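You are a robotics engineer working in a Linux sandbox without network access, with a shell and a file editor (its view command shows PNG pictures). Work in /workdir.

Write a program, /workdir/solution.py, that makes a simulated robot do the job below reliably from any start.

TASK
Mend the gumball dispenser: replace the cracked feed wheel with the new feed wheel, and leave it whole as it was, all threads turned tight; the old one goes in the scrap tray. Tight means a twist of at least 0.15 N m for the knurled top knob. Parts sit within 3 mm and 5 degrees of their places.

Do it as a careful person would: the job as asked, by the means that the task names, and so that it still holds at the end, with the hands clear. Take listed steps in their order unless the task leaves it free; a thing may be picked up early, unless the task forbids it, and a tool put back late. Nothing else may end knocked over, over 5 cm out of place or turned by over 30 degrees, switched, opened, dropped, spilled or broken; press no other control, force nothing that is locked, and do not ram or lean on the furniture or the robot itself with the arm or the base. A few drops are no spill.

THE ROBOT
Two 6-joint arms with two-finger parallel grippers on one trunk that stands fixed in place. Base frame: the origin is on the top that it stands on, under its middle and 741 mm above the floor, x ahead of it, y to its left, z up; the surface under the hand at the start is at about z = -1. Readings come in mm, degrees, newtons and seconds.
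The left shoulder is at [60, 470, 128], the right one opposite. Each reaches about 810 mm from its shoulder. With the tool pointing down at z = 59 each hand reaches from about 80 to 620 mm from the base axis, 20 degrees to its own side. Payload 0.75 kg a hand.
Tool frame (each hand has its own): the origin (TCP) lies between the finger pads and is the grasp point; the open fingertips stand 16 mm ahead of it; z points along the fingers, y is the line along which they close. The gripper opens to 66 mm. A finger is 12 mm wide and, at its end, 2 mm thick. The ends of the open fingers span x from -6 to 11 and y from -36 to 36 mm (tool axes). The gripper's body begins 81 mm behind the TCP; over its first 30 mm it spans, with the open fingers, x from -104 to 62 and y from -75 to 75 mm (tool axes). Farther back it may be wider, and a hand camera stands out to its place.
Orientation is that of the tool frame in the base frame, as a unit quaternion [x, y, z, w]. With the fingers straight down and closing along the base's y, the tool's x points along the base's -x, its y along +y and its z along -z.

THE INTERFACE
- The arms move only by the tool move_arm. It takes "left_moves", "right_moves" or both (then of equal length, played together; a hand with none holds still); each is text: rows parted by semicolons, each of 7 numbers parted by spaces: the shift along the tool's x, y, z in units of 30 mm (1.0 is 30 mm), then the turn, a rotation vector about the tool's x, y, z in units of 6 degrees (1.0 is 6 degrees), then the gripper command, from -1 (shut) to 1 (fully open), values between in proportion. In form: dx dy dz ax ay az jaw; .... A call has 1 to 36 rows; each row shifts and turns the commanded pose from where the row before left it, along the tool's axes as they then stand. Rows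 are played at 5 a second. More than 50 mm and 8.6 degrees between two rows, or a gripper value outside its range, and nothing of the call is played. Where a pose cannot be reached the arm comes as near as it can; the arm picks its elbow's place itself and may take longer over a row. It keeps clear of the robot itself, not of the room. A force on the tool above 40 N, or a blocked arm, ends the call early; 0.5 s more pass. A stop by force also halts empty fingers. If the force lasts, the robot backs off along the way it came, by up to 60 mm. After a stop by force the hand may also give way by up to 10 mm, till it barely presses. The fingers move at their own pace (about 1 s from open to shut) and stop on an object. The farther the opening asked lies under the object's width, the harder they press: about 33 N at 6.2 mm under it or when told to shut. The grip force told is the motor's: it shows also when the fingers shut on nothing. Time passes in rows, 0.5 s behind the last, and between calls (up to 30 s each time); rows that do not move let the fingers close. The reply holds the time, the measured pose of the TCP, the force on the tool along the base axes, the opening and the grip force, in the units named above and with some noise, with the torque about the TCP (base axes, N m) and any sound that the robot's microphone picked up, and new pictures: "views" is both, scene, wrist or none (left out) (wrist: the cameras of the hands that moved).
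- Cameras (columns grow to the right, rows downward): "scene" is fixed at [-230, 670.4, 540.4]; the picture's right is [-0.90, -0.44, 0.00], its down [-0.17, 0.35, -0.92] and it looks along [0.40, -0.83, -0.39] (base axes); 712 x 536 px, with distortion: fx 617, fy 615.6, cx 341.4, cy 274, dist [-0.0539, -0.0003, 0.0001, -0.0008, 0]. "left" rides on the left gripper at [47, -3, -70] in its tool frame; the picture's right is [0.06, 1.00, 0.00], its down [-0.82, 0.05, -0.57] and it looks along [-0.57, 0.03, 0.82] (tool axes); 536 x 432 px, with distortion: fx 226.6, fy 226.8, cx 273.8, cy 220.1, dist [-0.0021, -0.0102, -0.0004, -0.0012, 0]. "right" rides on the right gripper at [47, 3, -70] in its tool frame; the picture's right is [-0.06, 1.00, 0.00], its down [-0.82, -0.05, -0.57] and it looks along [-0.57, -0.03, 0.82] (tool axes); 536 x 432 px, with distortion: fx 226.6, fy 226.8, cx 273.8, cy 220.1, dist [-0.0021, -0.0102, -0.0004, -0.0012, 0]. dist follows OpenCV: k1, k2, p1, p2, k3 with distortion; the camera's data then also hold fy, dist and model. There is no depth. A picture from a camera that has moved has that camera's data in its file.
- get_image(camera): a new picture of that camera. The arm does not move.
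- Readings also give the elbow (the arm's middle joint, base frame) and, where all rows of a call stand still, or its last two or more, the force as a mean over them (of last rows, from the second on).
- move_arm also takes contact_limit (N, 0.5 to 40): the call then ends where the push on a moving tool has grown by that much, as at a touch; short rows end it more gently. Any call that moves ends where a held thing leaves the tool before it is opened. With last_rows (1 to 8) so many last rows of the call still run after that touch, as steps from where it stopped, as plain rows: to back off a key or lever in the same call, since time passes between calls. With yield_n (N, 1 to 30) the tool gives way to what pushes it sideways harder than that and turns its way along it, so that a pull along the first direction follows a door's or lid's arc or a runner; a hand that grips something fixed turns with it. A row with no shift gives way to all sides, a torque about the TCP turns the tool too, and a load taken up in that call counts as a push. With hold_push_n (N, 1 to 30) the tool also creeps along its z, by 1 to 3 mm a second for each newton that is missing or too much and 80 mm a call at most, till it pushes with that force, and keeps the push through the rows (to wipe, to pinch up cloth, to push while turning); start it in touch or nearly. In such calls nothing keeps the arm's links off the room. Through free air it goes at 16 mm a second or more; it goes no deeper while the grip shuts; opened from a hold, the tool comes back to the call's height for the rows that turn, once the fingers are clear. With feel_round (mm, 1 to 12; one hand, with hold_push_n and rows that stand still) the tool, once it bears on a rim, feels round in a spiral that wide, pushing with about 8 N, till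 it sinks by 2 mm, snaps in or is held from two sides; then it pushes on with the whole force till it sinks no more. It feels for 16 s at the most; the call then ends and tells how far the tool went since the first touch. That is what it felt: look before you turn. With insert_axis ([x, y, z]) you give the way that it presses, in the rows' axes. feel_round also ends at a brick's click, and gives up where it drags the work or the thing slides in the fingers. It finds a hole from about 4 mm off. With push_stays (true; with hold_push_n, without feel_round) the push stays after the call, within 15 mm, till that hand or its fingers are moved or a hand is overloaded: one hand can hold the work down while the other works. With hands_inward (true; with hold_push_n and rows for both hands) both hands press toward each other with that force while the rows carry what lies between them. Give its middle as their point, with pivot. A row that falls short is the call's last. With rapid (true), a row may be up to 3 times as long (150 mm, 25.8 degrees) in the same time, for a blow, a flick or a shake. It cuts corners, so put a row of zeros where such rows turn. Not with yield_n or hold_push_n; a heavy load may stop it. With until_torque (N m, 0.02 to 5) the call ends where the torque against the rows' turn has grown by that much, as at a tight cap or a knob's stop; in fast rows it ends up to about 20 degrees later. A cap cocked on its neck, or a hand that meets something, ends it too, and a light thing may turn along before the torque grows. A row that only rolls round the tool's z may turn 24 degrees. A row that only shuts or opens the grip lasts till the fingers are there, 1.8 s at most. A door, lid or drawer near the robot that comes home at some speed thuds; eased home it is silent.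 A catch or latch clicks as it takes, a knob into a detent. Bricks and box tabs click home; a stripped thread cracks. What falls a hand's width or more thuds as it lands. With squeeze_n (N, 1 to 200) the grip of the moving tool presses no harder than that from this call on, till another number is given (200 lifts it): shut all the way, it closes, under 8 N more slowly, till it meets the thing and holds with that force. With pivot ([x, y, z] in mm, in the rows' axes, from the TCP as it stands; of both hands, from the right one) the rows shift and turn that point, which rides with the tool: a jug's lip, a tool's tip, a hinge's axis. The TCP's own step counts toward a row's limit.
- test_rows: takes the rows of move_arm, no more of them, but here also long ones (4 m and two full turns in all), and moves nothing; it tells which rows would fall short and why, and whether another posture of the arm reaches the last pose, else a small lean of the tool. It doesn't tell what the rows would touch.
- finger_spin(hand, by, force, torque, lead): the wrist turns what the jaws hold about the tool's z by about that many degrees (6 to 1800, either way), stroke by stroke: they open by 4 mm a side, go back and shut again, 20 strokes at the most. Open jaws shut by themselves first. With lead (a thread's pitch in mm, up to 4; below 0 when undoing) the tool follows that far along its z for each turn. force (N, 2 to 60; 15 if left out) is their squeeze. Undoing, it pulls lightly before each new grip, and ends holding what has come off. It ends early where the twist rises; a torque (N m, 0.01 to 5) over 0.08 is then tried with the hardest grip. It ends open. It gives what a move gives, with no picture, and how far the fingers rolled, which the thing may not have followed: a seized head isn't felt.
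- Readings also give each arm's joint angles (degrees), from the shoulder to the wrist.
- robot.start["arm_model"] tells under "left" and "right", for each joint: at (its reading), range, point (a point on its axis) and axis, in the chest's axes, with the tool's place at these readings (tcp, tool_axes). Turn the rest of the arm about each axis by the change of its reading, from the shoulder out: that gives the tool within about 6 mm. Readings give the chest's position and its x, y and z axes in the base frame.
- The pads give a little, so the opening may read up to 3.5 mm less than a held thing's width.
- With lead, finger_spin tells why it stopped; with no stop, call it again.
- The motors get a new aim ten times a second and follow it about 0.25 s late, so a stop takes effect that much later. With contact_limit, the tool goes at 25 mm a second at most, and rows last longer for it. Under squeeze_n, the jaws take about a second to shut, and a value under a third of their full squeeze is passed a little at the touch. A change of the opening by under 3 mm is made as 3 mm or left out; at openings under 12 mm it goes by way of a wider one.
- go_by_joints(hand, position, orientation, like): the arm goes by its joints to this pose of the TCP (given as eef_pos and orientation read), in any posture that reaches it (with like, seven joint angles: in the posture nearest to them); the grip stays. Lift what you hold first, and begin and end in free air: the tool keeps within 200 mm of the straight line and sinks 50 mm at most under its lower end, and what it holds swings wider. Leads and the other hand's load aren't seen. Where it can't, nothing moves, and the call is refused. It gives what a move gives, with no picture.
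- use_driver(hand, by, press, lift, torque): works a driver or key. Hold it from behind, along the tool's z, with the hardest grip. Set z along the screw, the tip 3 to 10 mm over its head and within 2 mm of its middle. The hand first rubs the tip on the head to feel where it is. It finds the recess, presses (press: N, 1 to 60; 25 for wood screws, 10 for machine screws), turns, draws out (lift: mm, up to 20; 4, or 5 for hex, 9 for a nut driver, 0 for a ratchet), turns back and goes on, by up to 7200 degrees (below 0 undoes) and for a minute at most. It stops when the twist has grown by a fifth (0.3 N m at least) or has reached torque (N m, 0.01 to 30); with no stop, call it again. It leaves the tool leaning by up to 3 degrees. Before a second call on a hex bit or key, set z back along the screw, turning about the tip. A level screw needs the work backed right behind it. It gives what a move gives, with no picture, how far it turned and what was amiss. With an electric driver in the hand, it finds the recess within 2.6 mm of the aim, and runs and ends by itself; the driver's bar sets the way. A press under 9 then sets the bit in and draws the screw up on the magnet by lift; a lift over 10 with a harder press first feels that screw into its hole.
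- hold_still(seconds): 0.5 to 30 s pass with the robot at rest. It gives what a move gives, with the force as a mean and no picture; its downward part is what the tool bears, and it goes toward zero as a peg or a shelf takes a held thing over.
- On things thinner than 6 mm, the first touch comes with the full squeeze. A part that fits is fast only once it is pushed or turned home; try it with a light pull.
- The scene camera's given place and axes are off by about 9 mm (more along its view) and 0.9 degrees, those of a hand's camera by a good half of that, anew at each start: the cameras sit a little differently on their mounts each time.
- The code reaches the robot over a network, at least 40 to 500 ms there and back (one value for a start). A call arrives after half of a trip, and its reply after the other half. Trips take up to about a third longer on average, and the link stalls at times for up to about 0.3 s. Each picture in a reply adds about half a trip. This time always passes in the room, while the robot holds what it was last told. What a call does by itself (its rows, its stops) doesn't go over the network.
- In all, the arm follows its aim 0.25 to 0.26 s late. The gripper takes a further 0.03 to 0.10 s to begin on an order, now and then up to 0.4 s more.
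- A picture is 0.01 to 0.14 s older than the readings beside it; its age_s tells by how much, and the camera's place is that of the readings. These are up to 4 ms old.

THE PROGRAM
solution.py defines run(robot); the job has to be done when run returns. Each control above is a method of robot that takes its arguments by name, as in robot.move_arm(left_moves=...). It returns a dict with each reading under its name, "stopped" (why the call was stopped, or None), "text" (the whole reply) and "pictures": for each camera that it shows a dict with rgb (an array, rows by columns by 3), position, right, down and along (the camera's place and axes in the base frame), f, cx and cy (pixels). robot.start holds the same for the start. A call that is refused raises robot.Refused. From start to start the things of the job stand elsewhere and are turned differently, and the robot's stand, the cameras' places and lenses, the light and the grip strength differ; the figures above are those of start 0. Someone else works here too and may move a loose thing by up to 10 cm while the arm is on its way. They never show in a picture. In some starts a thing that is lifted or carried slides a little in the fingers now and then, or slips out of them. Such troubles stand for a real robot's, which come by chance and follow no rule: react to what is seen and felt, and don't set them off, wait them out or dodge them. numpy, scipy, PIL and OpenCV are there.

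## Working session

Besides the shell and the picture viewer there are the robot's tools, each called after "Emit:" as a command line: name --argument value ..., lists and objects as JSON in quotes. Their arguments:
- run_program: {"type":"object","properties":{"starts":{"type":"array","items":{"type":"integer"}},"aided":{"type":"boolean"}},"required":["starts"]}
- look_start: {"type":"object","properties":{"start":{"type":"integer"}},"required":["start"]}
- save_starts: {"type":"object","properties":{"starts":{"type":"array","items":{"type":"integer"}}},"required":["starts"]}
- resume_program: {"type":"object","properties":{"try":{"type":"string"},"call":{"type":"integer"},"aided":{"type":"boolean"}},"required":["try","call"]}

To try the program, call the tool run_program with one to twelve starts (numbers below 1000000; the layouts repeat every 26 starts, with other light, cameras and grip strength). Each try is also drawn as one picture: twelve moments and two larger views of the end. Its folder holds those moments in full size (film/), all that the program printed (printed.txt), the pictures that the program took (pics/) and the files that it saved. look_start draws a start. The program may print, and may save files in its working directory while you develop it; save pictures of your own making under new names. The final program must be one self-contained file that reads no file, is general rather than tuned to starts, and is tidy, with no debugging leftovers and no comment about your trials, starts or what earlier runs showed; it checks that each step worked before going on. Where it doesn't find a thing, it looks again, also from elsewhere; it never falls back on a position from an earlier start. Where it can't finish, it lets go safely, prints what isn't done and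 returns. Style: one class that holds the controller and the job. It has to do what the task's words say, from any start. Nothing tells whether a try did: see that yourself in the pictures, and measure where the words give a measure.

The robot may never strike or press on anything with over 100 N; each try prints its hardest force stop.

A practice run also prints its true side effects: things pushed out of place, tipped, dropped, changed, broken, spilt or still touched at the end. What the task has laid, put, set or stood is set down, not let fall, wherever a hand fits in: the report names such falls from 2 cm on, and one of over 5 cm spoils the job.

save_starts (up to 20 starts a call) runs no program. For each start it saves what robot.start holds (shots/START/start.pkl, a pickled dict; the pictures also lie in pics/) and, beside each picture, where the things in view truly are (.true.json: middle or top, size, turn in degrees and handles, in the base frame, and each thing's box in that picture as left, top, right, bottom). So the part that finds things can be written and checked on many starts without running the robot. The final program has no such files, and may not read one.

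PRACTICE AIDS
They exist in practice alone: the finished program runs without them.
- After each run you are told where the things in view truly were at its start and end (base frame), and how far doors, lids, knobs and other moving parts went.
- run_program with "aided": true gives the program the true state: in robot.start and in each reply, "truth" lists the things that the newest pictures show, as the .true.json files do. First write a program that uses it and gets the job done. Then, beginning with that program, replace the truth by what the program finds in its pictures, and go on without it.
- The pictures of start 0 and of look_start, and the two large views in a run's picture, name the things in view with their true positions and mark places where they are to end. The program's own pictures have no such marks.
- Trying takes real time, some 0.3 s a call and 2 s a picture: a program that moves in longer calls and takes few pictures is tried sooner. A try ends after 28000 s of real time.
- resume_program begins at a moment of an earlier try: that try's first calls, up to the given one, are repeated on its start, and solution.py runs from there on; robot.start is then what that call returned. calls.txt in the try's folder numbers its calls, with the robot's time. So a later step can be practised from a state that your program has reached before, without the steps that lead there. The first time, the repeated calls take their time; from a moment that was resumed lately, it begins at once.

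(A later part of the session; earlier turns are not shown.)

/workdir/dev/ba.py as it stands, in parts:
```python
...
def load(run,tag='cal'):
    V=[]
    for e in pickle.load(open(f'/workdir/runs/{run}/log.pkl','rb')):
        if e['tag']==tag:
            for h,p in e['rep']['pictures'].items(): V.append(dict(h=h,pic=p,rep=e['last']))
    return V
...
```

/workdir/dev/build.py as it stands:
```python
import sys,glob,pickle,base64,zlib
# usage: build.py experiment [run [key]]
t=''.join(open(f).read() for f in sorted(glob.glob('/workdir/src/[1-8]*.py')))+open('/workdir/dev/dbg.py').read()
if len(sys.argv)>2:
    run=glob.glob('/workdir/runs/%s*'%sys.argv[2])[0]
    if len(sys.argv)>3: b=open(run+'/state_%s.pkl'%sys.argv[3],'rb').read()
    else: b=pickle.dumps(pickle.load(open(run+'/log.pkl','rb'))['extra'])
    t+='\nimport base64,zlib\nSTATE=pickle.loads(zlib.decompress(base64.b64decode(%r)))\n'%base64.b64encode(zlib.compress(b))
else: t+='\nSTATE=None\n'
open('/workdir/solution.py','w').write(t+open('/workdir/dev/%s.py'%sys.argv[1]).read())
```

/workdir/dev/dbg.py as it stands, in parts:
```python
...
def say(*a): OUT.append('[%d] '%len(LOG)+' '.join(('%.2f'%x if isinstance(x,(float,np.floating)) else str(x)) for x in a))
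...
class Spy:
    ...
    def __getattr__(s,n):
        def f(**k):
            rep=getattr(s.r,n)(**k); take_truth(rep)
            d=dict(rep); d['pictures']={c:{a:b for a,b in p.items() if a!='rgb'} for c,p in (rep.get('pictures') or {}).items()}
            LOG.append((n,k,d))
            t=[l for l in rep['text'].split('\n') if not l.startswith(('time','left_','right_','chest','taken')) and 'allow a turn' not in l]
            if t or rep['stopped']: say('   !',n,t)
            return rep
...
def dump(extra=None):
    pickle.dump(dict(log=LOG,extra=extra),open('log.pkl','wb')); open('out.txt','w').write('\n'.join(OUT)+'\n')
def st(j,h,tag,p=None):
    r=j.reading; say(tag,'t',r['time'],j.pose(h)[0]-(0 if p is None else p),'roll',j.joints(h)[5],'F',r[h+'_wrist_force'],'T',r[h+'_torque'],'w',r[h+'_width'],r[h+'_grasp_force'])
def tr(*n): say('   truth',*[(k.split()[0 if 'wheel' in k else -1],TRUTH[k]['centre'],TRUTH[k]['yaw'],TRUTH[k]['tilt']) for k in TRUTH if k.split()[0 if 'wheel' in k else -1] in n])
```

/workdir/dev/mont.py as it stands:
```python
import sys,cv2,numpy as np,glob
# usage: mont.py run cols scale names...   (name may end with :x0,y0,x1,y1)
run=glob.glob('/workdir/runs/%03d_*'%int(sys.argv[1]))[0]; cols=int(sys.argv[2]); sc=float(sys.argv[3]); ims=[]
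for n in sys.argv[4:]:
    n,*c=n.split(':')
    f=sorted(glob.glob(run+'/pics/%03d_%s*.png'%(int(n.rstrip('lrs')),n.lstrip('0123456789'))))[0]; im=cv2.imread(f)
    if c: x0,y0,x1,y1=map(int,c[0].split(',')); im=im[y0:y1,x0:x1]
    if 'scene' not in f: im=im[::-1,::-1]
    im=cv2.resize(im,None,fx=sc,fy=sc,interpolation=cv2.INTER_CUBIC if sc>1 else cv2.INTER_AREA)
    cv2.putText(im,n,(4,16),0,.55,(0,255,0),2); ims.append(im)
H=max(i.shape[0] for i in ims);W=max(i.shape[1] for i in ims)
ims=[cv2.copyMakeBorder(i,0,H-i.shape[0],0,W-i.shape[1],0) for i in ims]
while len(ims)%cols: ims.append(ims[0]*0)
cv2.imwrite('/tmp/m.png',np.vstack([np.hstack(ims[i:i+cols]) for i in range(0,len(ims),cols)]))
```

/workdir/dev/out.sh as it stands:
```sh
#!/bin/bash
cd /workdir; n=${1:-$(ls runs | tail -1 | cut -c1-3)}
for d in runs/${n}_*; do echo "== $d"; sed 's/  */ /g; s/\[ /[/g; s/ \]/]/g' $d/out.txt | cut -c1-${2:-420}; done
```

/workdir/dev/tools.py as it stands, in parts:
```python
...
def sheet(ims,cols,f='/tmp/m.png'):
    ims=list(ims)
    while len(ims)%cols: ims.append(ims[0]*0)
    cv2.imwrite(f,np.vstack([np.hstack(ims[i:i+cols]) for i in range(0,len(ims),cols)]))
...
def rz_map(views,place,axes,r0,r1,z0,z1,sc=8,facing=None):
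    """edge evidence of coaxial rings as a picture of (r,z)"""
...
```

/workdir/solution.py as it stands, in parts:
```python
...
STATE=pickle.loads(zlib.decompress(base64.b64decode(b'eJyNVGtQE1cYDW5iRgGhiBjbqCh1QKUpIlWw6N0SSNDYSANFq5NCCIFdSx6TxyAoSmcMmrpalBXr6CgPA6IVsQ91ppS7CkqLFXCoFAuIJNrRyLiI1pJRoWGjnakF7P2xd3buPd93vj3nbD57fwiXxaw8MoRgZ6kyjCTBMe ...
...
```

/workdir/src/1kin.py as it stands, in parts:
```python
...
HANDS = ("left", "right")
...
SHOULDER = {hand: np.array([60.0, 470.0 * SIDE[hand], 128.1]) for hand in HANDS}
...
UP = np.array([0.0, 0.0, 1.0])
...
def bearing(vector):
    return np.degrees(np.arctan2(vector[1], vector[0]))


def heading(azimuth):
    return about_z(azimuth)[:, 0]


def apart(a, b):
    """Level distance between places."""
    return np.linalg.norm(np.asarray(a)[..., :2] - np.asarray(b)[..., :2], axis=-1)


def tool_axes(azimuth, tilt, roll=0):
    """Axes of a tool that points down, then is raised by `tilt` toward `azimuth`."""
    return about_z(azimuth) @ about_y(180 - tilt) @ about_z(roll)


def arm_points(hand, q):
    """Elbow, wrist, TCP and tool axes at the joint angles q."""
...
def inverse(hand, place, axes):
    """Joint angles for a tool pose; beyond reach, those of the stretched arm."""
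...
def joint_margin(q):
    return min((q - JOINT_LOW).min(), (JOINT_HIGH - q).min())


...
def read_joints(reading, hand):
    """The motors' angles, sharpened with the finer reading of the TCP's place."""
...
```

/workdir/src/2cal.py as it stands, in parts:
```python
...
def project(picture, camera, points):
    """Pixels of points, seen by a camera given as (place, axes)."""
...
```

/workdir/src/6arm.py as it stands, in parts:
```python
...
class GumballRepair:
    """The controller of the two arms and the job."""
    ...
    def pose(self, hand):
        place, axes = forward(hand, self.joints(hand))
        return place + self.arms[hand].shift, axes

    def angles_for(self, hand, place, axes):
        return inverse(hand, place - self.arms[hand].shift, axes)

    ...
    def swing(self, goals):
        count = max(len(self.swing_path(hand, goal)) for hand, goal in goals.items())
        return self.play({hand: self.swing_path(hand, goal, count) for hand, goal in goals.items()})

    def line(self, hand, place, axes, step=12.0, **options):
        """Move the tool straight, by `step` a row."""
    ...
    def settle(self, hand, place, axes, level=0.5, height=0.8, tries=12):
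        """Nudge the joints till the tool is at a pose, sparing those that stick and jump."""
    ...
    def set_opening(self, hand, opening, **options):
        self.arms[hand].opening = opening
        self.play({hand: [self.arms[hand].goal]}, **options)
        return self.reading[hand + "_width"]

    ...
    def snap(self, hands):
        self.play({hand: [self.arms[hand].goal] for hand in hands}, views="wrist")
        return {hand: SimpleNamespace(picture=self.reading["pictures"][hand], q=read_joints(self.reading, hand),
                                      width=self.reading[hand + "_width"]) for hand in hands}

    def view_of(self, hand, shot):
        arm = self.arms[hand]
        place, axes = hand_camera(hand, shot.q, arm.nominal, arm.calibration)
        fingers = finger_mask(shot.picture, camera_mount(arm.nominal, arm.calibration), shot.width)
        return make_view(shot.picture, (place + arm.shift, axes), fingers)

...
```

```bash
cd /workdir && dev/out.sh; ls runs/010*/pics | grep png | tr '\n' ' '; tail -1 runs/010*/calls.txt
```

```text
== runs/010_start0
[8] down 26 t 287.00 [0.77 0.57 25.17] roll 0.34 F [0.6, 1.0, 3.8] T [-0.18, 0.2, 0.0] w 27.80 32.90
[9] down 22 t 288.00 [0.07 -0.09 21.12] roll 0.34 F [0.7, 1.1, 4.5] T [-0.21, 0.18, 0.05] w 27.80 32.10
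[10] down 20 t 288.80 [0.01 -0.14 20.86] roll 0.24 F [-0.5, -0.7, 11.7] T [-0.18, 0.35, 0.04] w 27.80 32.90
[11] down 18 t 289.50 [0.21 -0. 20.43] roll 0.24 F [-1.8, -2.9, 19.9] T [-0.31, 0.34, 0.04] w 27.80 32.30
[12] down 16 t 290.30 [0.32 0.04 19.93] roll 0.24 F [-3.4, -3.5, 21.0] T [-0.29, 0.32, 0.01] w 27.80 33.00
[13] down 14 t 291.00 [0.86 0.73 17.75] roll 0.24 F [-4.3, -3.5, 20.7] T [-0.28, 0.33, -0.05] w 27.80 33.00
[14] down 12 t 291.80 [1.16 0.9 16.94] roll 0.24 F [-3.1, -3.6, 21.5] T [-0.28, 0.37, -0.01] w 27.80 32.70
[15] open t 293.80 [1.33 0.88 16.71] roll 0.44 F [-2.3, -2.2, -0.6] T [0.23, -0.19, -0.02] w 65.90 0.20
[17] truth ('knob', [251.0, -300.0, 8.0], 131.0, 0)
[20] ! move_arm ["right hand out of reach, approached as far as the arm can: row 10 (row 10: the arm would meet the robot's body; short by 5.0 mm and 2.0 degrees)"]
[32] lid t 325.00 [1. -0.31 1.67] roll 0.24 F [-1.2, -4.1, -0.3] T [0.25, -0.03, 0.01] w 24.80 32.90
[33] up 5 t 326.10 [0.83 -1.15 10.03] roll 0.24 F [-4.1, -11.9, -7.2] T [0.25, -0.12, -0.01] w 24.80 33.20
[34] up 15 t 327.50 [0.68 -1.26 19.81] roll 0.24 F [-2.3, -13.1, -8.1] T [0.26, -0.11, 0.01] w 23.70 32.90
[35] up 30 t 329.30 [0.73 -0.58 34.57] roll 0.24 F [-3.3, -13.2, -9.1] T [0.28, -0.04, 0.02] w 23.30 33.40
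[36] up 50 t 331.20 [0.8 0.05 55.28] roll 0.24 F [-3.2, -13.7, -9.6] T [0.26, -0.06, 0.01] w 23.30 33.10
[37] truth ('base', [159.0, -13.0, 113.0], -112.0, 0) ('globe', [162.0, -14.0, 141.0], -112.0, 0) ('lid', [163.0, -11.0, 258.0], -125.0, 1)
[44] down 42 t 344.10 [-0.22 -0.54 42.78] roll 0.94 F [-0.2, 1.1, 3.0] T [-0.24, -0.08, 0.02] w 23.30 32.70
[45] down 38 t 345.10 [-0.28 -0.17 38.11] roll 0.94 F [0.1, 1.3, 2.5] T [-0.24, -0.08, 0.05] w 23.30 33.00
[46] down 36 t 345.90 [-0.22 -0.07 36.14] roll 0.94 F [-0.2, -0.3, 5.2] T [-0.17, -0.11, 0.02] w 23.30 32.90
[47] down 34 t 346.60 [-0.23 0.09 35.69] roll 0.94 F [-1.0, 0.4, 7.1] T [-0.18, -0.18, 0.03] w 23.30 32.60
[48] down 32 t 347.40 [-0.32 0.27 35.11] roll 0.94 F [-1.2, -0.2, 16.5] T [-0.35, -0.18, 0.04] w 23.30 33.40
[49] down 30 t 348.40 [-0.44 0.42 34.27] roll 0.74 F [-0.8, 0.1, 14.4] T [-0.11, -0.22, 0.01] w 23.30 33.10
[50] open t 350.60 [0.04 0.28 34.25] roll 0.94 F [0.5, -0.1, -0.5] T [0.16, 0.05, -0.03] w 65.90 0.00
[52] truth ('lid', [30.0, -199.0, 14.0], -107.0, 0)
[55] ! move_arm ['stops so far: 1, the hardest at 48 N', 'stopped in row 22 (right hand): the force on the tool passed its limit at 48 N (the readings are from after the stop); the commanded pose is now the measured one']
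[56] ! move_arm ['stops so far: 1, the hardest at 48 N']
[57] ! move_arm ['stops so far: 1, the hardest at 48 N']
[58] ! move_arm ['stops so far: 1, the hardest at 48 N']
[59] ! move_arm ['stops so far: 1, the hardest at 48 N']
[60] ! move_arm ['stops so far: 1, the hardest at 48 N']
[61] ! move_arm ['stops so far: 1, the hardest at 48 N']
[62] ! move_arm ['stops so far: 1, the hardest at 48 N']
[63] ! move_arm ['stops so far: 1, the hardest at 48 N']
[64] ! move_arm ['stops so far: 1, the hardest at 48 N']
[65] ! move_arm ['stops so far: 1, the hardest at 48 N']
[66] ! move_arm ['stops so far: 1, the hardest at 48 N']
[67] ! move_arm ['stops so far: 1, the hardest at 48 N']
[68] ! move_arm ['stops so far: 1, the hardest at 48 N']
[69] ! move_arm ['stops so far: 1, the hardest at 48 N']
[70] ! move_arm ['stops so far: 1, the hardest at 48 N']
182_left.png 182_right.png 184_right.png 189_right.png 200_right.png 202_right.png 205_right.png 222_left.png 222_right.png 229_right.png 238_right.png 241_right.png 243_right.png 248_right.png 251_right.png 253_right.png 255_right.png 257_right.png 258_left.png 258_right.png 218 394.5 s move_arm
```

```bash
cd /workdir && sed -i "s/'chest','taken'))/'chest','taken','stops so'))/" dev/dbg.py && python3 - <<'E'
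exec(open('dev/tools.py').read())
L=pickle.load(open('runs/010_start0/log.pkl','rb'))['log']
for i in (19,53,54): r=L[i][2]; print(i+1,r['right_eef_pos'],r['right_joint angles'],r['right_wrist_force'],r['right_elbow'],arm_points('right',read_joints(r,'right'))[1])
E
python3 dev/mont.py 10 4 0.75 200r 222r 222l 229r 238r 241r 243r 248r 251r 253r 257r 258l
```

```text
20 [207.4, -325.0, 22.6] [19.3, -20.1, 0.0, 161.6, 51.3, 34.4, -86.7] [8.5, -0.2, 5.3] [15.0, -485.8, 430.0] [ 191.77 -423.84  195.53]
54 [43.1, -217.9, 59.2] [70.5, -21.4, 0.0, 157.2, 62.0, 34.5, -104.0] [-0.4, -0.4, -0.6] [41.9, -521.0, 428.9] [ 111.76 -323.67  214.18]
55 [33.4, -281.4, 18.4] [103.7, -20.2, 0.0, 155.9, -9.0, 36.7, 20.0] [-1.7, 1.3, 3.8] [71.1, -516.0, 430.1] [  21.7  -312.69  215.49]
```

View /tmp/m.png

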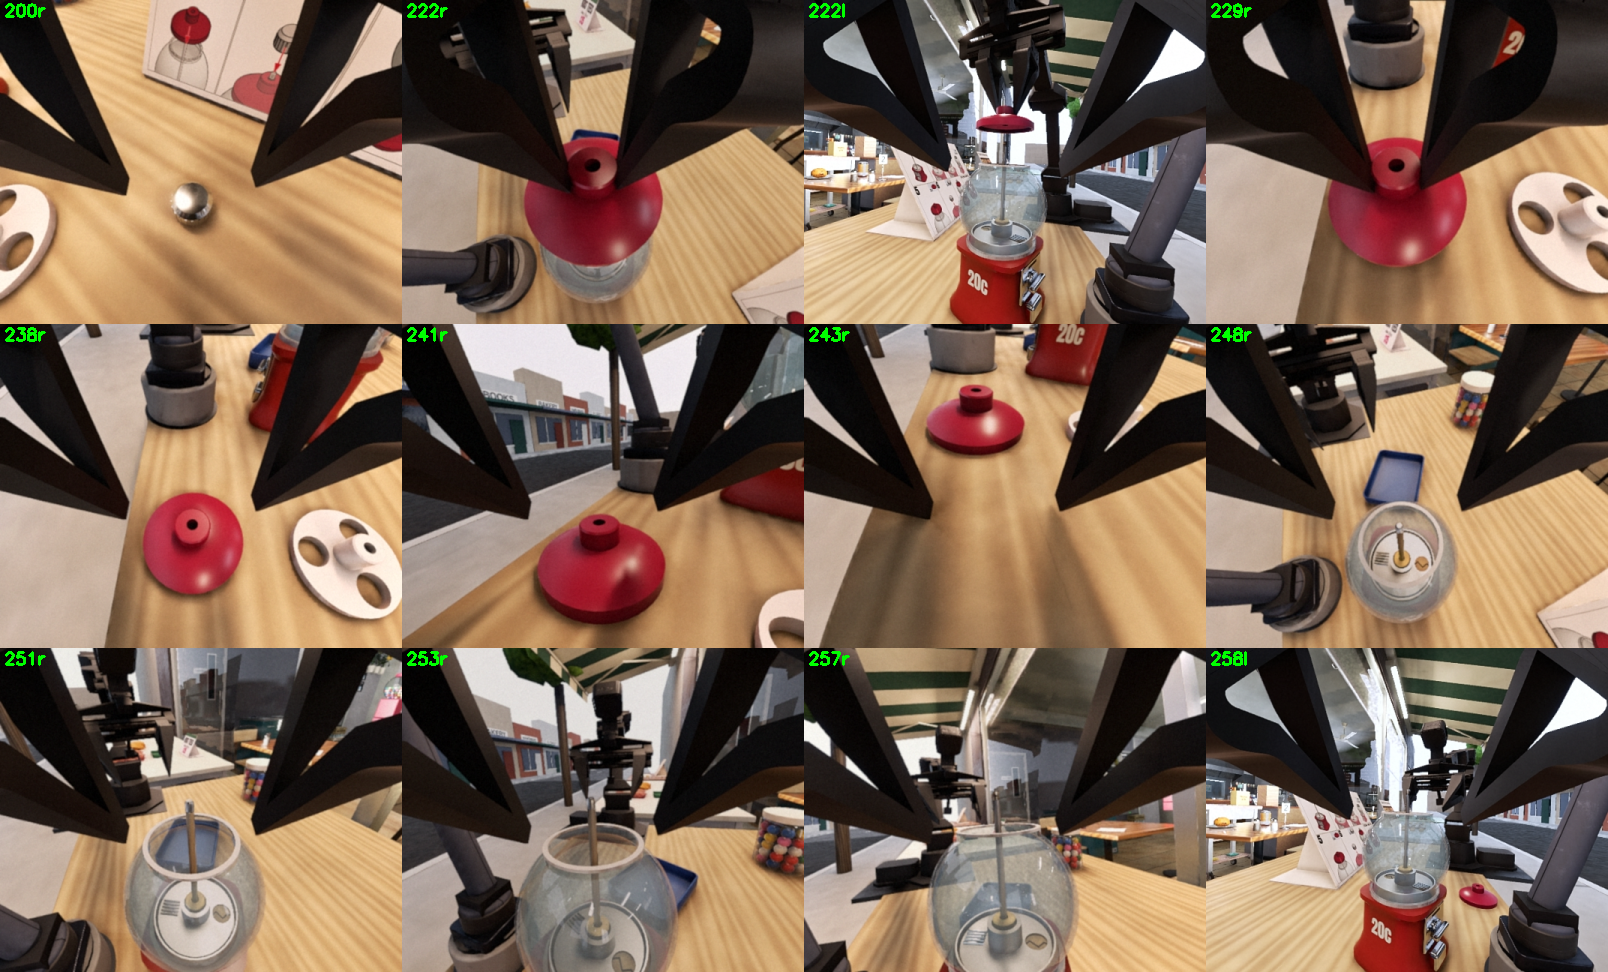

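```bash
cd /workdir && cat >> dev/tools.py <<'E'
def load(run):
    d=glob.glob('/workdir/runs/%s*'%run)[0]; e=pickle.load(open(d+'/log.pkl','rb'))
    j=GumballRepair.__new__(GumballRepair); j.arms,X=e['extra']
    return j,X,pickle.load(open(d+'/shots.pkl','rb')),e['log']
def zoom(view,place,half,size=520,gamma=1):
    c=project(view.picture,view.camera,place); s=size/2/(half*view.picture['f']/((place-view.camera[0])@view.camera[1][:,2]))
    M=np.array([[-s,0,size/2+s*c[0]],[0,-s,size/2+s*c[1]]])
    return cv2.warpAffine(np.ascontiguousarray(view.picture['rgb'][:,:,::-1]),M,(size,size),flags=cv2.INTER_CUBIC)
E
python3 - <<'E'
exec(open('dev/tools.py').read())
j,X,S,L=load('010'); h='right'
W=[j.view_of(h,s) for s in S['globe']]; B=X['D']-190*UP
a=rz_map(W,B,np.eye(3),0,70,80,235,6)
ims=[zoom(W[i],B+150*UP,90,465) for i in (0,1,2,3,4)]+[zoom(j.view_of(h,S['lid'][0]),np.array([148,-211,10.]),50,465)]
sheet(ims,3); b=cv2.imread('/tmp/m.png'); cv2.imwrite('/tmp/m.png',np.hstack([a,b]))
E
```

```text
(no output)
```

View /tmp/m.png

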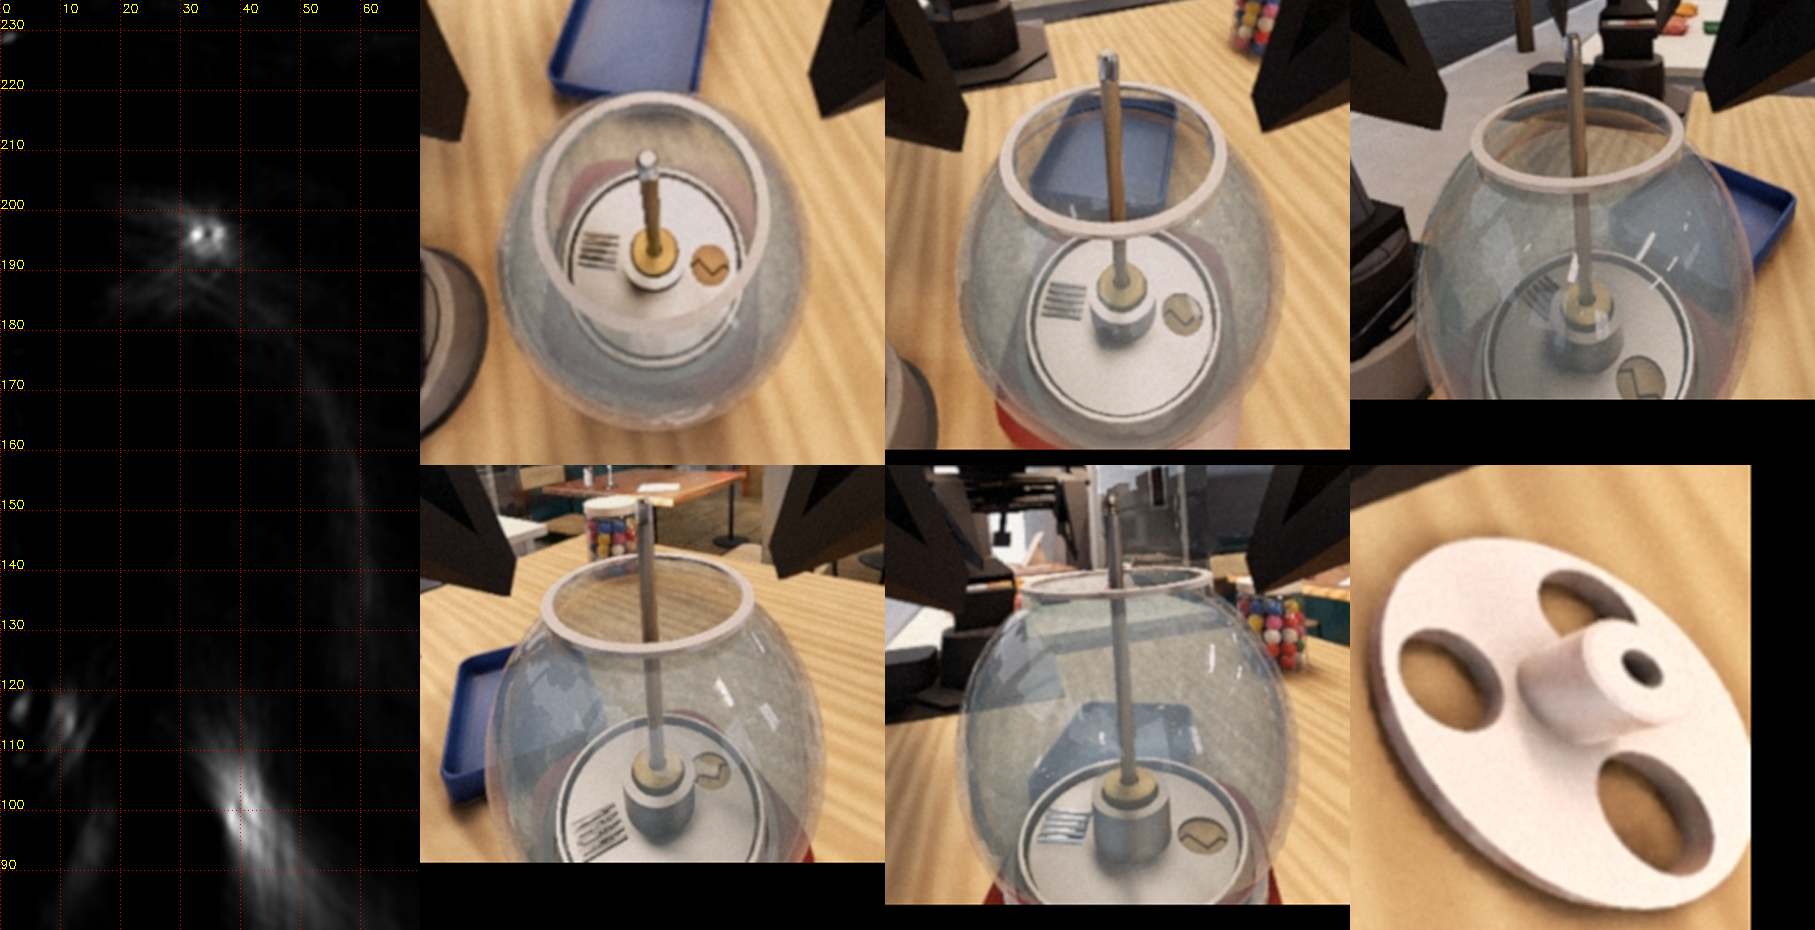

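```bash
cd /workdir && python3 - <<'E'
exec(open('dev/tools.py').read())
import json
for z in (30,120,200,240,270,300,350):
    out=[]
    for t in (0,10,20,30,40,50):
        ok=[r for r in range(60,800,5) if joint_margin(inverse('right',SHOULDER['right']*[1,1,0]+[r,0,z],tool_axes(0,t)))>0]
        out.append((t,ok[0],ok[-1]))
    print(z,out)
D=[]
for s in range(26):
    T={}
    for f in glob.glob('shots/%d/pics/*.true.json'%s):
        for t in json.load(open(f))['things']:
            if 'centre' in t: T[t['name']]=t
    g=lambda n:np.array(T[n]['centre']) if n in T else np.full(3,np.nan)
    d=g('globe lid'); w=g('new feed wheel'); t=g('scrap tray')
    print(s,'D',d[:2],[int(apart(d,SHOULDER[h])) for h in HANDS],'yaw',T['globe lid']['yaw'],'W',w[:2],[np.round(apart(w,SHOULDER[h])).item() for h in HANDS],'T',t[:2],[np.round(apart(t,SHOULDER[h])).item() for h in HANDS])
print(pickle.load(open('shots/0/start.pkl','rb'))['arm_model']['right'])
E
```

```text
30 [(0, 130, 595), (10, 165, 630), (20, 205, 665), (30, 405, 695), (40, 575, 725), (50, 685, 745)]
120 [(0, 60, 570), (10, 75, 605), (20, 110, 645), (30, 140, 680), (40, 205, 715), (50, 600, 745)]
200 [(0, 60, 540), (10, 60, 575), (20, 90, 610), (30, 130, 650), (40, 160, 690), (50, 190, 720)]
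240 [(0, 60, 515), (10, 60, 555), (20, 75, 590), (30, 115, 630), (40, 150, 670), (50, 185, 705)]
270 [(0, 60, 495), (10, 60, 535), (20, 70, 575), (30, 100, 615), (40, 135, 655), (50, 170, 690)]
300 [(0, 60, 475), (10, 60, 510), (20, 70, 550), (30, 100, 595), (40, 130, 635), (50, 160, 675)]
350 [(0, 90, 415), (10, 60, 470), (20, 70, 510), (30, 100, 555), (40, 130, 600), (50, 155, 645)]
0 D [162. -13.] [493, 468] yaw -114.0 W [ 148. -211.] [687.0, 274.0] T [202. 183.] [320.0, 668.0]
1 D [  79. -125.] [595, 345] yaw -79.0 W [ 147. -326.] [801.0, 168.0] T [nan nan] [nan, nan]
2 D [285. -82.] [596, 448] yaw -120.0 W [ 127. -103.] [577.0, 373.0] T [160. 164.] [322.0, 642.0]
3 D [ 175. -199.] [678, 294] yaw -83.0 W [ -22. -304.] [778.0, 185.0] T [nan nan] [nan, nan]
4 D [216. -28.] [521, 468] yaw -42.0 W [  66. -308.] [778.0, 162.0] T [171. 157.] [332.0, 637.0]
5 D [307. -21.] [549, 512] yaw -24.0 W [  90. -284.] [755.0, 188.0] T [ 61. 179.] [291.0, 649.0]
6 D [249. -18.] [523, 489] yaw -97.0 W [ 177. -231.] [711.0, 266.0] T [196. 234.] [272.0, 717.0]
7 D [209.  12.] [481, 504] yaw -98.0 W [  18. -196.] [667.0, 277.0] T [217. 298.] [233.0, 784.0]
8 D [210. -99.] [588, 400] yaw -76.0 W [  57. -246.] [716.0, 224.0] T [nan nan] [nan, nan]
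9 D [182. -72.] [555, 416] yaw -115.0 W [ 121. -207.] [680.0, 270.0] T [183. 204.] [293.0, 685.0]
10 D [243. -17.] [520, 488] yaw -87.0 W [ 196. -300.] [782.0, 218.0] T [ 51. 177.] [293.0, 647.0]
11 D [  8. 134.] [340, 606] yaw -98.0 W [ 114. -179.] [651.0, 296.0] T [ 52. 287.] [183.0, 757.0]
12 D [185. -34.] [519, 453] yaw -101.0 W [ 121. -207.] [680.0, 270.0] T [134. 236.] [245.0, 710.0]
13 D [180. -15.] [499, 470] yaw -71.0 W [  70. -324.] [794.0, 146.0] T [131. 202.] [277.0, 676.0]
14 D [ 263. -153.] [655, 376] yaw -131.0 W [ 115. -278.] [750.0, 200.0] T [nan nan] [nan, nan]
15 D [280. -36.] [551, 486] yaw -130.0 W [  57. -157.] [627.0, 313.0] T [205. 230.] [280.0, 715.0]
16 D [144. -90.] [566, 389] yaw -25.0 W [ 196. -245.] [728.0, 263.0] T [nan nan] [nan, nan]
17 D [ 146. -115.] [591, 365] yaw -80.0 W [ 108. -312.] [783.0, 165.0] T [nan nan] [nan, nan]
18 D [276. -73.] [584, 451] yaw -106.0 W [  35. -231.] [701.0, 240.0] T [244. 199.] [328.0, 694.0]
19 D [170. -35.] [516, 448] yaw -168.0 W [  69. -279.] [749.0, 191.0] T [ 97. 155.] [317.0, 626.0]
20 D [ 132. -149.] [623, 328] yaw -68.0 W [ 220. -314.] [800.0, 223.0] T [nan nan] [nan, nan]
21 D [182. -44.] [528, 443] yaw -42.0 W [  65. -264.] [734.0, 206.0] T [ -1. 209.] [268.0, 682.0]
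22 D [213.  39.] [457, 531] yaw -15.0 W [ 110. -149.] [621.0, 325.0] T [157. 280.] [213.0, 756.0]
23 D [166. -57.] [537, 426] yaw -19.0 W [  20. -240.] [711.0, 233.0] T [207. 265.] [252.0, 750.0]
24 D [168. -16.] [497, 466] yaw -151.0 W [  91. -213.] [684.0, 259.0] T [ 88. 181.] [290.0, 652.0]
25 D [242. -72.] [571, 437] yaw -117.0 W [  80. -129.] [599.0, 342.0] T [192. 265.] [244.0, 747.0]
{'at': [60.08, 21.66, 0.0, 38.46, 0.04, 120.61, 60.04], 'range': [[-175.0, 175.0], [-104.0, 70.0], [0.0, 0.0], [2.0, 178.0], [-175.0, 175.0], [-105.0, 126.0], [-175.0, 175.0]], 'point': [[60.0, -470.0, -48.0], [60.0, -470.0, 0.0], [60.0, -470.0, 0.0], [142.8, -326.0, 256.9], [229.3, -175.7, 356.5], [272.6, -100.6, 406.3], [271.9, -101.7, 301.6]], 'axis': [[0.0, 0.0, 1.0], [-0.8668, 0.4987, 0.0], [0.0, 0.0, 0.0], [-0.8668, 0.4987, 0.0], [0.4324, 0.7516, 0.4981], [-0.8669, 0.4985, 0.0005], [-0.0068, -0.0108, -0.9999]], 'slides': [False, False, False, False, False, False, False], 'tcp': [271.3, -102.7, 206.6], 'tool_axes': [[-1.0, -0.0002, 0.006], [-0.0002, 0.9999, -0.0108], [-0.006, -0.0108, -0.9999]]}
```

```bash
cd /workdir && cat >> dev/dbg.py <<'E'
def goto(j,h,P,R,top=330):
    p,r=j.pose(h)
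    if p[2]<top-20: j.line(h,np.r_[p[:2],top],r,18)
    j.swing({h:j.angles_for(h,np.r_[P[:2],max(top,P[2])],R)}); j.line(h,P,R,18)
def orbit(j,h,C,specs,X,key):
    a=bearing(C-SHOULDER[h]); X.setdefault(key,[])
    for back,z,t,da in specs:
        j.line(h,C-back*heading(a+da)+z*UP,tool_axes(a+da,t),20); X[key].append(j.snap([h])[h])
E
cat > dev/e9.py <<'E'
def run(robot):
    j=GumballRepair(Spy(robot)); j.arms,X=STATE; h='right'; D=X['D']; a=bearing(D-SHOULDER[h]); Z=X['Z']; S={}
    try:
        j.swing({'left':j.angles_for('left',np.array([330,110,290]),tool_axes(-130,55))})
        R=tool_axes(a,20); G=D+6*UP-R@[3.3,0,3]
        j.line(h,G+60*UP,R); j.set_opening(h,40); j.line(h,G,R,5); j.settle(h,G,R,1,1.5); st(j,h,'in',G)
        for w in (50,54,58,62,66):
            j.set_opening(h,w); st(j,h,'spread %d'%w,G)
        S['globehand']=[j.snap(HANDS)[h]]; tr('globe','base')
        for z in (25,80,160):
            j.line(h,G+z*UP,R,6,free=False); st(j,h,'up %d'%z,G); S['globehand'].append(j.snap(HANDS)[h]); tr('globe','base')
        if TRUTH['gumball globe']['centre'][2]<280: return
        L=np.array([300,-90,Z]); R=tool_axes(bearing(L-SHOULDER[h]),20); P=L+108*UP-R@[3.3,0,3]
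        j.line(h,np.r_[P[:2],G[2]+160],R); j.line(h,P+30*UP,R); j.settle(h,P+25*UP,R,1,2); S['globehand'].append(j.snap([h])[h]); tr('globe')
        for z in (8,4,2,0,-2):
            j.line(h,P+z*UP,R,3,free=False); st(j,h,'down %d'%z,P)
        j.set_opening(h,40); st(j,h,'open',P); j.line(h,P+60*UP,R); j.set_opening(h,66); S['globe']=[j.snap([h])[h]]; tr('globe')
        goto(j,h,D+90*UP,tool_axes(a,0),285)
        orbit(j,h,D,[(0,90,0,0),(30,50,25,0),(40,0,40,35),(40,0,40,-35),(40,-40,40,0)],S,'plate'); j.snap(HANDS)
        X.update(GL=L)
    except Exception: say(traceback.format_exc())
    finally: dump((j.arms,X)); pickle.dump(S,open('shots.pkl','wb'))
E
python3 dev/build.py e9 010
```

```text
(no output)
```

Emit:
resume_program --try "010_start0" --call 218 --aided true

```text
start 0: the program ran to its end; ended at 482 s after 43 calls; force stops 1, the hardest at 65 N; side effects: none; picture: runs/011_start0/film.png
truly, at the start (base frame, mm): red machine base middle [160.0, -12.0, 113.0], turned -114.0 degrees; new feed wheel middle [148.0, -211.0, 14.0], turned 23.0 degrees; brush plate middle [162.0, -13.0, 104.0], turned -114.0 degrees; gumball globe middle [162.0, -13.0, 141.0], turned -114.0 degrees; globe lid middle [162.0, -13.0, 204.0], turned -114.0 degrees; knurled top knob middle [162.0, -13.0, 227.0], turned -114.0 degrees; cracked feed wheel middle [162.0, -13.0, 102.0], turned -114.0 degrees; scrap tray top [202.0, 183.0, 3.0], turned -27.0 degrees; scrap tray middle [202.0, 183.0, 13.0], turned -117.0 degrees; gumball refill jar middle [481.0, 355.0, 64.0], turned -85.0 degrees; leaflet middle [464.0, -333.0, 131.0], turned -85.0 degrees
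truly, at the end (base frame, mm): red machine base middle [159.0, -13.0, 113.0], turned -112.0 degrees; new feed wheel middle [148.0, -211.0, 14.0], turned 23.0 degrees; brush plate middle [161.0, -14.0, 104.0], turned -112.0 degrees; gumball globe middle [298.0, -91.0, 53.0], turned -132.0 degrees; globe lid middle [30.0, -199.0, 14.0], turned -106.0 degrees; knurled top knob middle [251.0, -299.0, 8.0], turned 131.0 degrees; cracked feed wheel middle [161.0, -14.0, 102.0], turned -112.0 degrees; scrap tray top [202.0, 183.0, 3.0], turned -27.0 degrees; scrap tray middle [202.0, 183.0, 13.0], turned -117.0 degrees; gumball refill jar middle [481.0, 355.0, 64.0], turned -85.0 degrees; leaflet middle [464.0, -333.0, 131.0], turned -85.0 degrees
```

```bash
cd /workdir && dev/out.sh; ls runs/011*/pics | grep png | tr '\n' ' '; tail -1 runs/011*/calls.txt
```

```text
== runs/011_start0
[4] in t 407.80 [0.32 0.89 -0.58] roll 0.54 F [0.2, 2.7, 2.5] T [-0.24, 0.08, 0.0] w 40.00 0.10
[5] spread 50 t 409.10 [0.32 0.89 -0.66] roll 0.54 F [1.4, 3.0, 6.5] T [-0.27, 0.2, -0.02] w 47.00 0.10
[6] spread 54 t 414.70 [0.4 0.95 -0.66] roll 0.54 F [0.3, 2.5, 9.6] T [-0.4, 0.09, -0.01] w 47.40 0.10
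[7] spread 58 t 420.20 [0.56 1.11 -0.57] roll 0.44 F [-0.1, 2.6, 10.1] T [-0.42, 0.04, 0.0] w 47.70 0.10
[8] spread 62 t 425.80 [0.56 1.12 -0.48] roll 0.34 F [0.5, 1.9, 7.9] T [-0.39, -0.17, -0.03] w 47.70 0.00
[9] spread 66 t 431.40 [0.56 1.12 -0.39] roll 0.34 F [0.5, 1.6, 8.0] T [-0.42, -0.14, 0.09] w 48.10 0.10
[10] truth ('base', [159.0, -13.0, 113.0], -112.0, 0) ('globe', [162.0, -14.0, 141.0], -112.0, 0)
[11] up 25 t 433.80 [0.32 0.16 20.54] roll 0.94 F [-0.8, 0.5, -5.7] T [0.26, -0.02, 0.04] w 47.70 0.00
[12] truth ('base', [159.0, -13.0, 113.0], -112.0, 0) ('globe', [162.0, -15.0, 162.0], -113.0, 1)
[13] up 80 t 437.20 [0.37 0.2 79.01] roll 0.24 F [-2.0, -9.9, -8.1] T [0.24, -0.12, -0.01] w 47.70 0.20
[14] truth ('base', [159.0, -13.0, 113.0], -112.0, 0) ('globe', [162.0, -14.0, 220.0], -112.0, 0)
[15] up 160 t 441.40 [0.93 2.02 159.55] roll 0.44 F [-2.8, -12.6, -12.7] T [0.23, -0.07, -0.01] w 47.70 0.10
[16] truth ('base', [159.0, -13.0, 113.0], -112.0, 0) ('globe', [162.0, -13.0, 300.0], -113.0, 0)
[20] truth ('globe', [299.0, -91.0, 77.0], -133.0, 0)
[21] down 8 t 453.30 [-1.55 -1.12 8.31] roll 1.24 F [0.6, 2.2, 3.0] T [-0.22, 0.13, -0.04] w 48.10 0.10
[22] down 4 t 454.20 [-1.82 -1.87 3.71] roll 0.34 F [-0.4, -0.4, 1.5] T [-0.26, 0.09, 0.03] w 48.10 0.00
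[23] down 2 t 455.00 [-1.13 -1.17 2.21] roll 0.34 F [0.5, 0.6, 1.8] T [-0.27, 0.11, 0.01] w 48.10 0.10
[24] down 0 t 455.80 [-0.98 -0.76 0.64] roll 0.34 F [0.7, 1.2, 1.8] T [-0.26, 0.1, 0.01] w 48.10 0.10
[25] down -2 t 456.50 [-0.64 -0.27 0.4] roll 0.34 F [-0.2, 0.2, 8.5] T [-0.61, 0.04, -0.12] w 48.10 0.00
[26] open t 458.00 [-0.45 -0.97 -1.99] roll 1.04 F [1.9, 1.8, 2.5] T [-0.13, 0.13, -0.01] w 41.10 0.00
[29] truth ('globe', [298.0, -91.0, 53.0], -132.0, 0)
260_left.png 260_right.png 272_left.png 272_right.png 274_left.png 274_right.png 276_left.png 276_right.png 278_left.png 278_right.png 283_right.png 292_right.png 297_right.png 299_right.png 301_right.png 304_right.png 306_right.png 307_left.png 307_right.png 261 482.1 s move_arm
```

```bash
cd /workdir && python3 dev/mont.py 11 4 0.8 272r 272l 278r 278l 283r 292r 297r 299r 301r 304r 306r 307l
```

```text
(no output)
```

View /tmp/m.png

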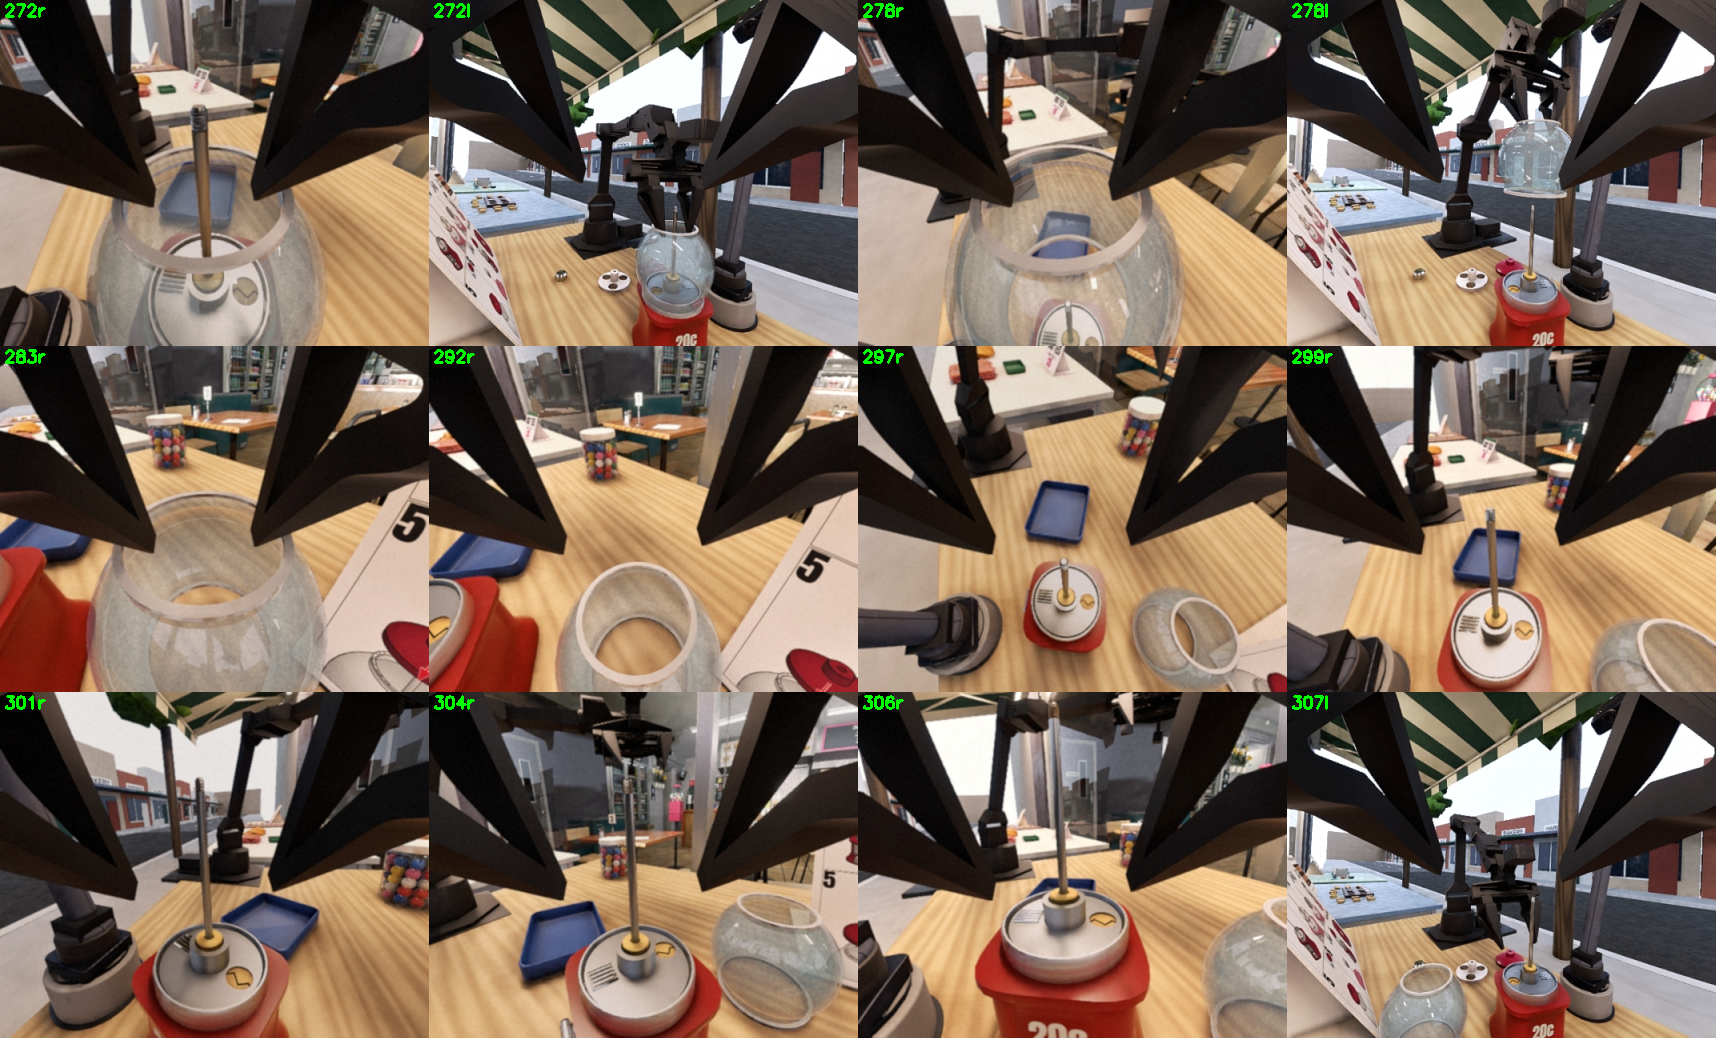

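```bash
cd /workdir && cat > dev/e10.py <<'E'
def run(robot):
    j=GumballRepair(Spy(robot)); j.arms,X=STATE; h='right'; D=X['D']; a=bearing(D-SHOULDER[h]); Z=X['Z']; S={}
    try:
        j.line(h,D-90*heading(a)+90*UP,tool_axes(a,40))
        j.swing({'left':j.angles_for('left',np.array([160,150,400]),tool_axes(-90,55)),h:j.angles_for(h,np.array([160,-110,320]),tool_axes(90,0,90))})
        S['side']=j.snap(HANDS)
        j.swing({h:j.angles_for(h,np.array([270,-160,290]),tool_axes(125,40))})
        h='left'; a=bearing(D-SHOULDER[h]); B=D-190*UP; goto(j,h,D-50*heading(a)+90*UP,tool_axes(a,20),280)
        orbit(j,h,D,[(30,50,25,0),(40,0,40,25),(40,0,40,-25),(40,-40,40,0)],S,'plate')
        R=tool_axes(a,40); G=B+116*UP-3*heading(a)
        for name,foot,L in (('plate',96,np.array([350,170,Z])),('cracked',88,np.array([202,183,Z+4]))):
            goto(j,h,G+40*UP-30*heading(a),R,200 if name=='plate' else 280)
            j.set_opening(h,50); j.line(h,G,R,5); j.settle(h,G,R,.7,1); S[name+'at']=[j.snap([h])[h]]; j.set_opening(h,0); st(j,h,'grip',G)
            S[name+'hand']=[j.snap(HANDS)[h]]; tr(name,'base')
            for z in (25,160):
                j.line(h,G+z*UP,R,4,free=False); st(j,h,'up %d'%z,G); S[name+'hand'].append(j.snap([h])[h]); tr(name,'base')
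            az=bearing(L-SHOULDER[h])+25; R2=tool_axes(az,40); P=L+(116-foot)*UP-3*heading(az); say(j.angles_for(h,P,R2))
            j.line(h,np.r_[P[:2],G[2]+160],R2); j.line(h,P+45*UP,R2); j.settle(h,P+40*UP,R2,1,2); S[name+'hand'].append(j.snap([h])[h]); tr(name)
            for z in (8,4,2,0,-2):
                j.line(h,P+z*UP,R2,3,free=False); st(j,h,'down %d'%z,P)
            j.set_opening(h,60); st(j,h,'open',P); j.line(h,P+60*UP,R2); S[name+'table']=[j.snap([h])[h]]; tr(name)
            orbit(j,h,L,[(0,110,20,0),(0,70,0,0),(0,90,25,-40)],S,name+'table')
            goto(j,h,D-50*heading(a)+90*UP,tool_axes(a,20),280)
            orbit(j,h,D,[(30,50,25,0),(40,0,40,25),(40,0,40,-25),(40,-40,40,0),(20,-50,30,0)],S,'after'+name)
    except Exception: say(traceback.format_exc())
    finally: dump((j.arms,X)); pickle.dump(S,open('shots.pkl','wb'))
E
python3 dev/build.py e10 011
```

```text
(no output)
```

Emit:
resume_program --try "011_start0" --call 261 --aided true

```text
start 0: the program ran to its end; ended at 667 s after 111 calls; force stops 0; side effects: none; picture: runs/012_start0/film.png
truly, at the start (base frame, mm): red machine base middle [160.0, -12.0, 113.0], turned -114.0 degrees; new feed wheel middle [148.0, -211.0, 14.0], turned 23.0 degrees; brush plate middle [162.0, -13.0, 104.0], turned -114.0 degrees; gumball globe middle [162.0, -13.0, 141.0], turned -114.0 degrees; globe lid middle [162.0, -13.0, 204.0], turned -114.0 degrees; knurled top knob middle [162.0, -13.0, 227.0], turned -114.0 degrees; cracked feed wheel middle [162.0, -13.0, 102.0], turned -114.0 degrees; scrap tray top [202.0, 183.0, 3.0], turned -27.0 degrees; scrap tray middle [202.0, 183.0, 13.0], turned -117.0 degrees; gumball refill jar middle [481.0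, 355.0, 64.0], turned -85.0 degrees; leaflet middle [464.0, -333.0, 131.0], turned -85.0 degrees
truly, at the end (base frame, mm): red machine base middle [158.0, -13.0, 113.0], turned -113.0 degrees; new feed wheel middle [148.0, -211.0, 14.0], turned 23.0 degrees; brush plate middle [355.0, 184.0, 8.0], turned -59.0 degrees; gumball globe middle [298.0, -91.0, 53.0], turned -132.0 degrees; globe lid middle [30.0, -199.0, 14.0], turned -106.0 degrees; knurled top knob middle [251.0, -299.0, 8.0], turned 131.0 degrees; cracked feed wheel middle [202.0, 182.0, 18.0], turned -73.0 degrees; scrap tray top [202.0, 183.0, 3.0], turned -27.0 degrees; scrap tray middle [202.0, 183.0, 13.0], turned -117.0 degrees; leaflet middle [464.0, -333.0, 131.0], turned -85.0 degrees
```

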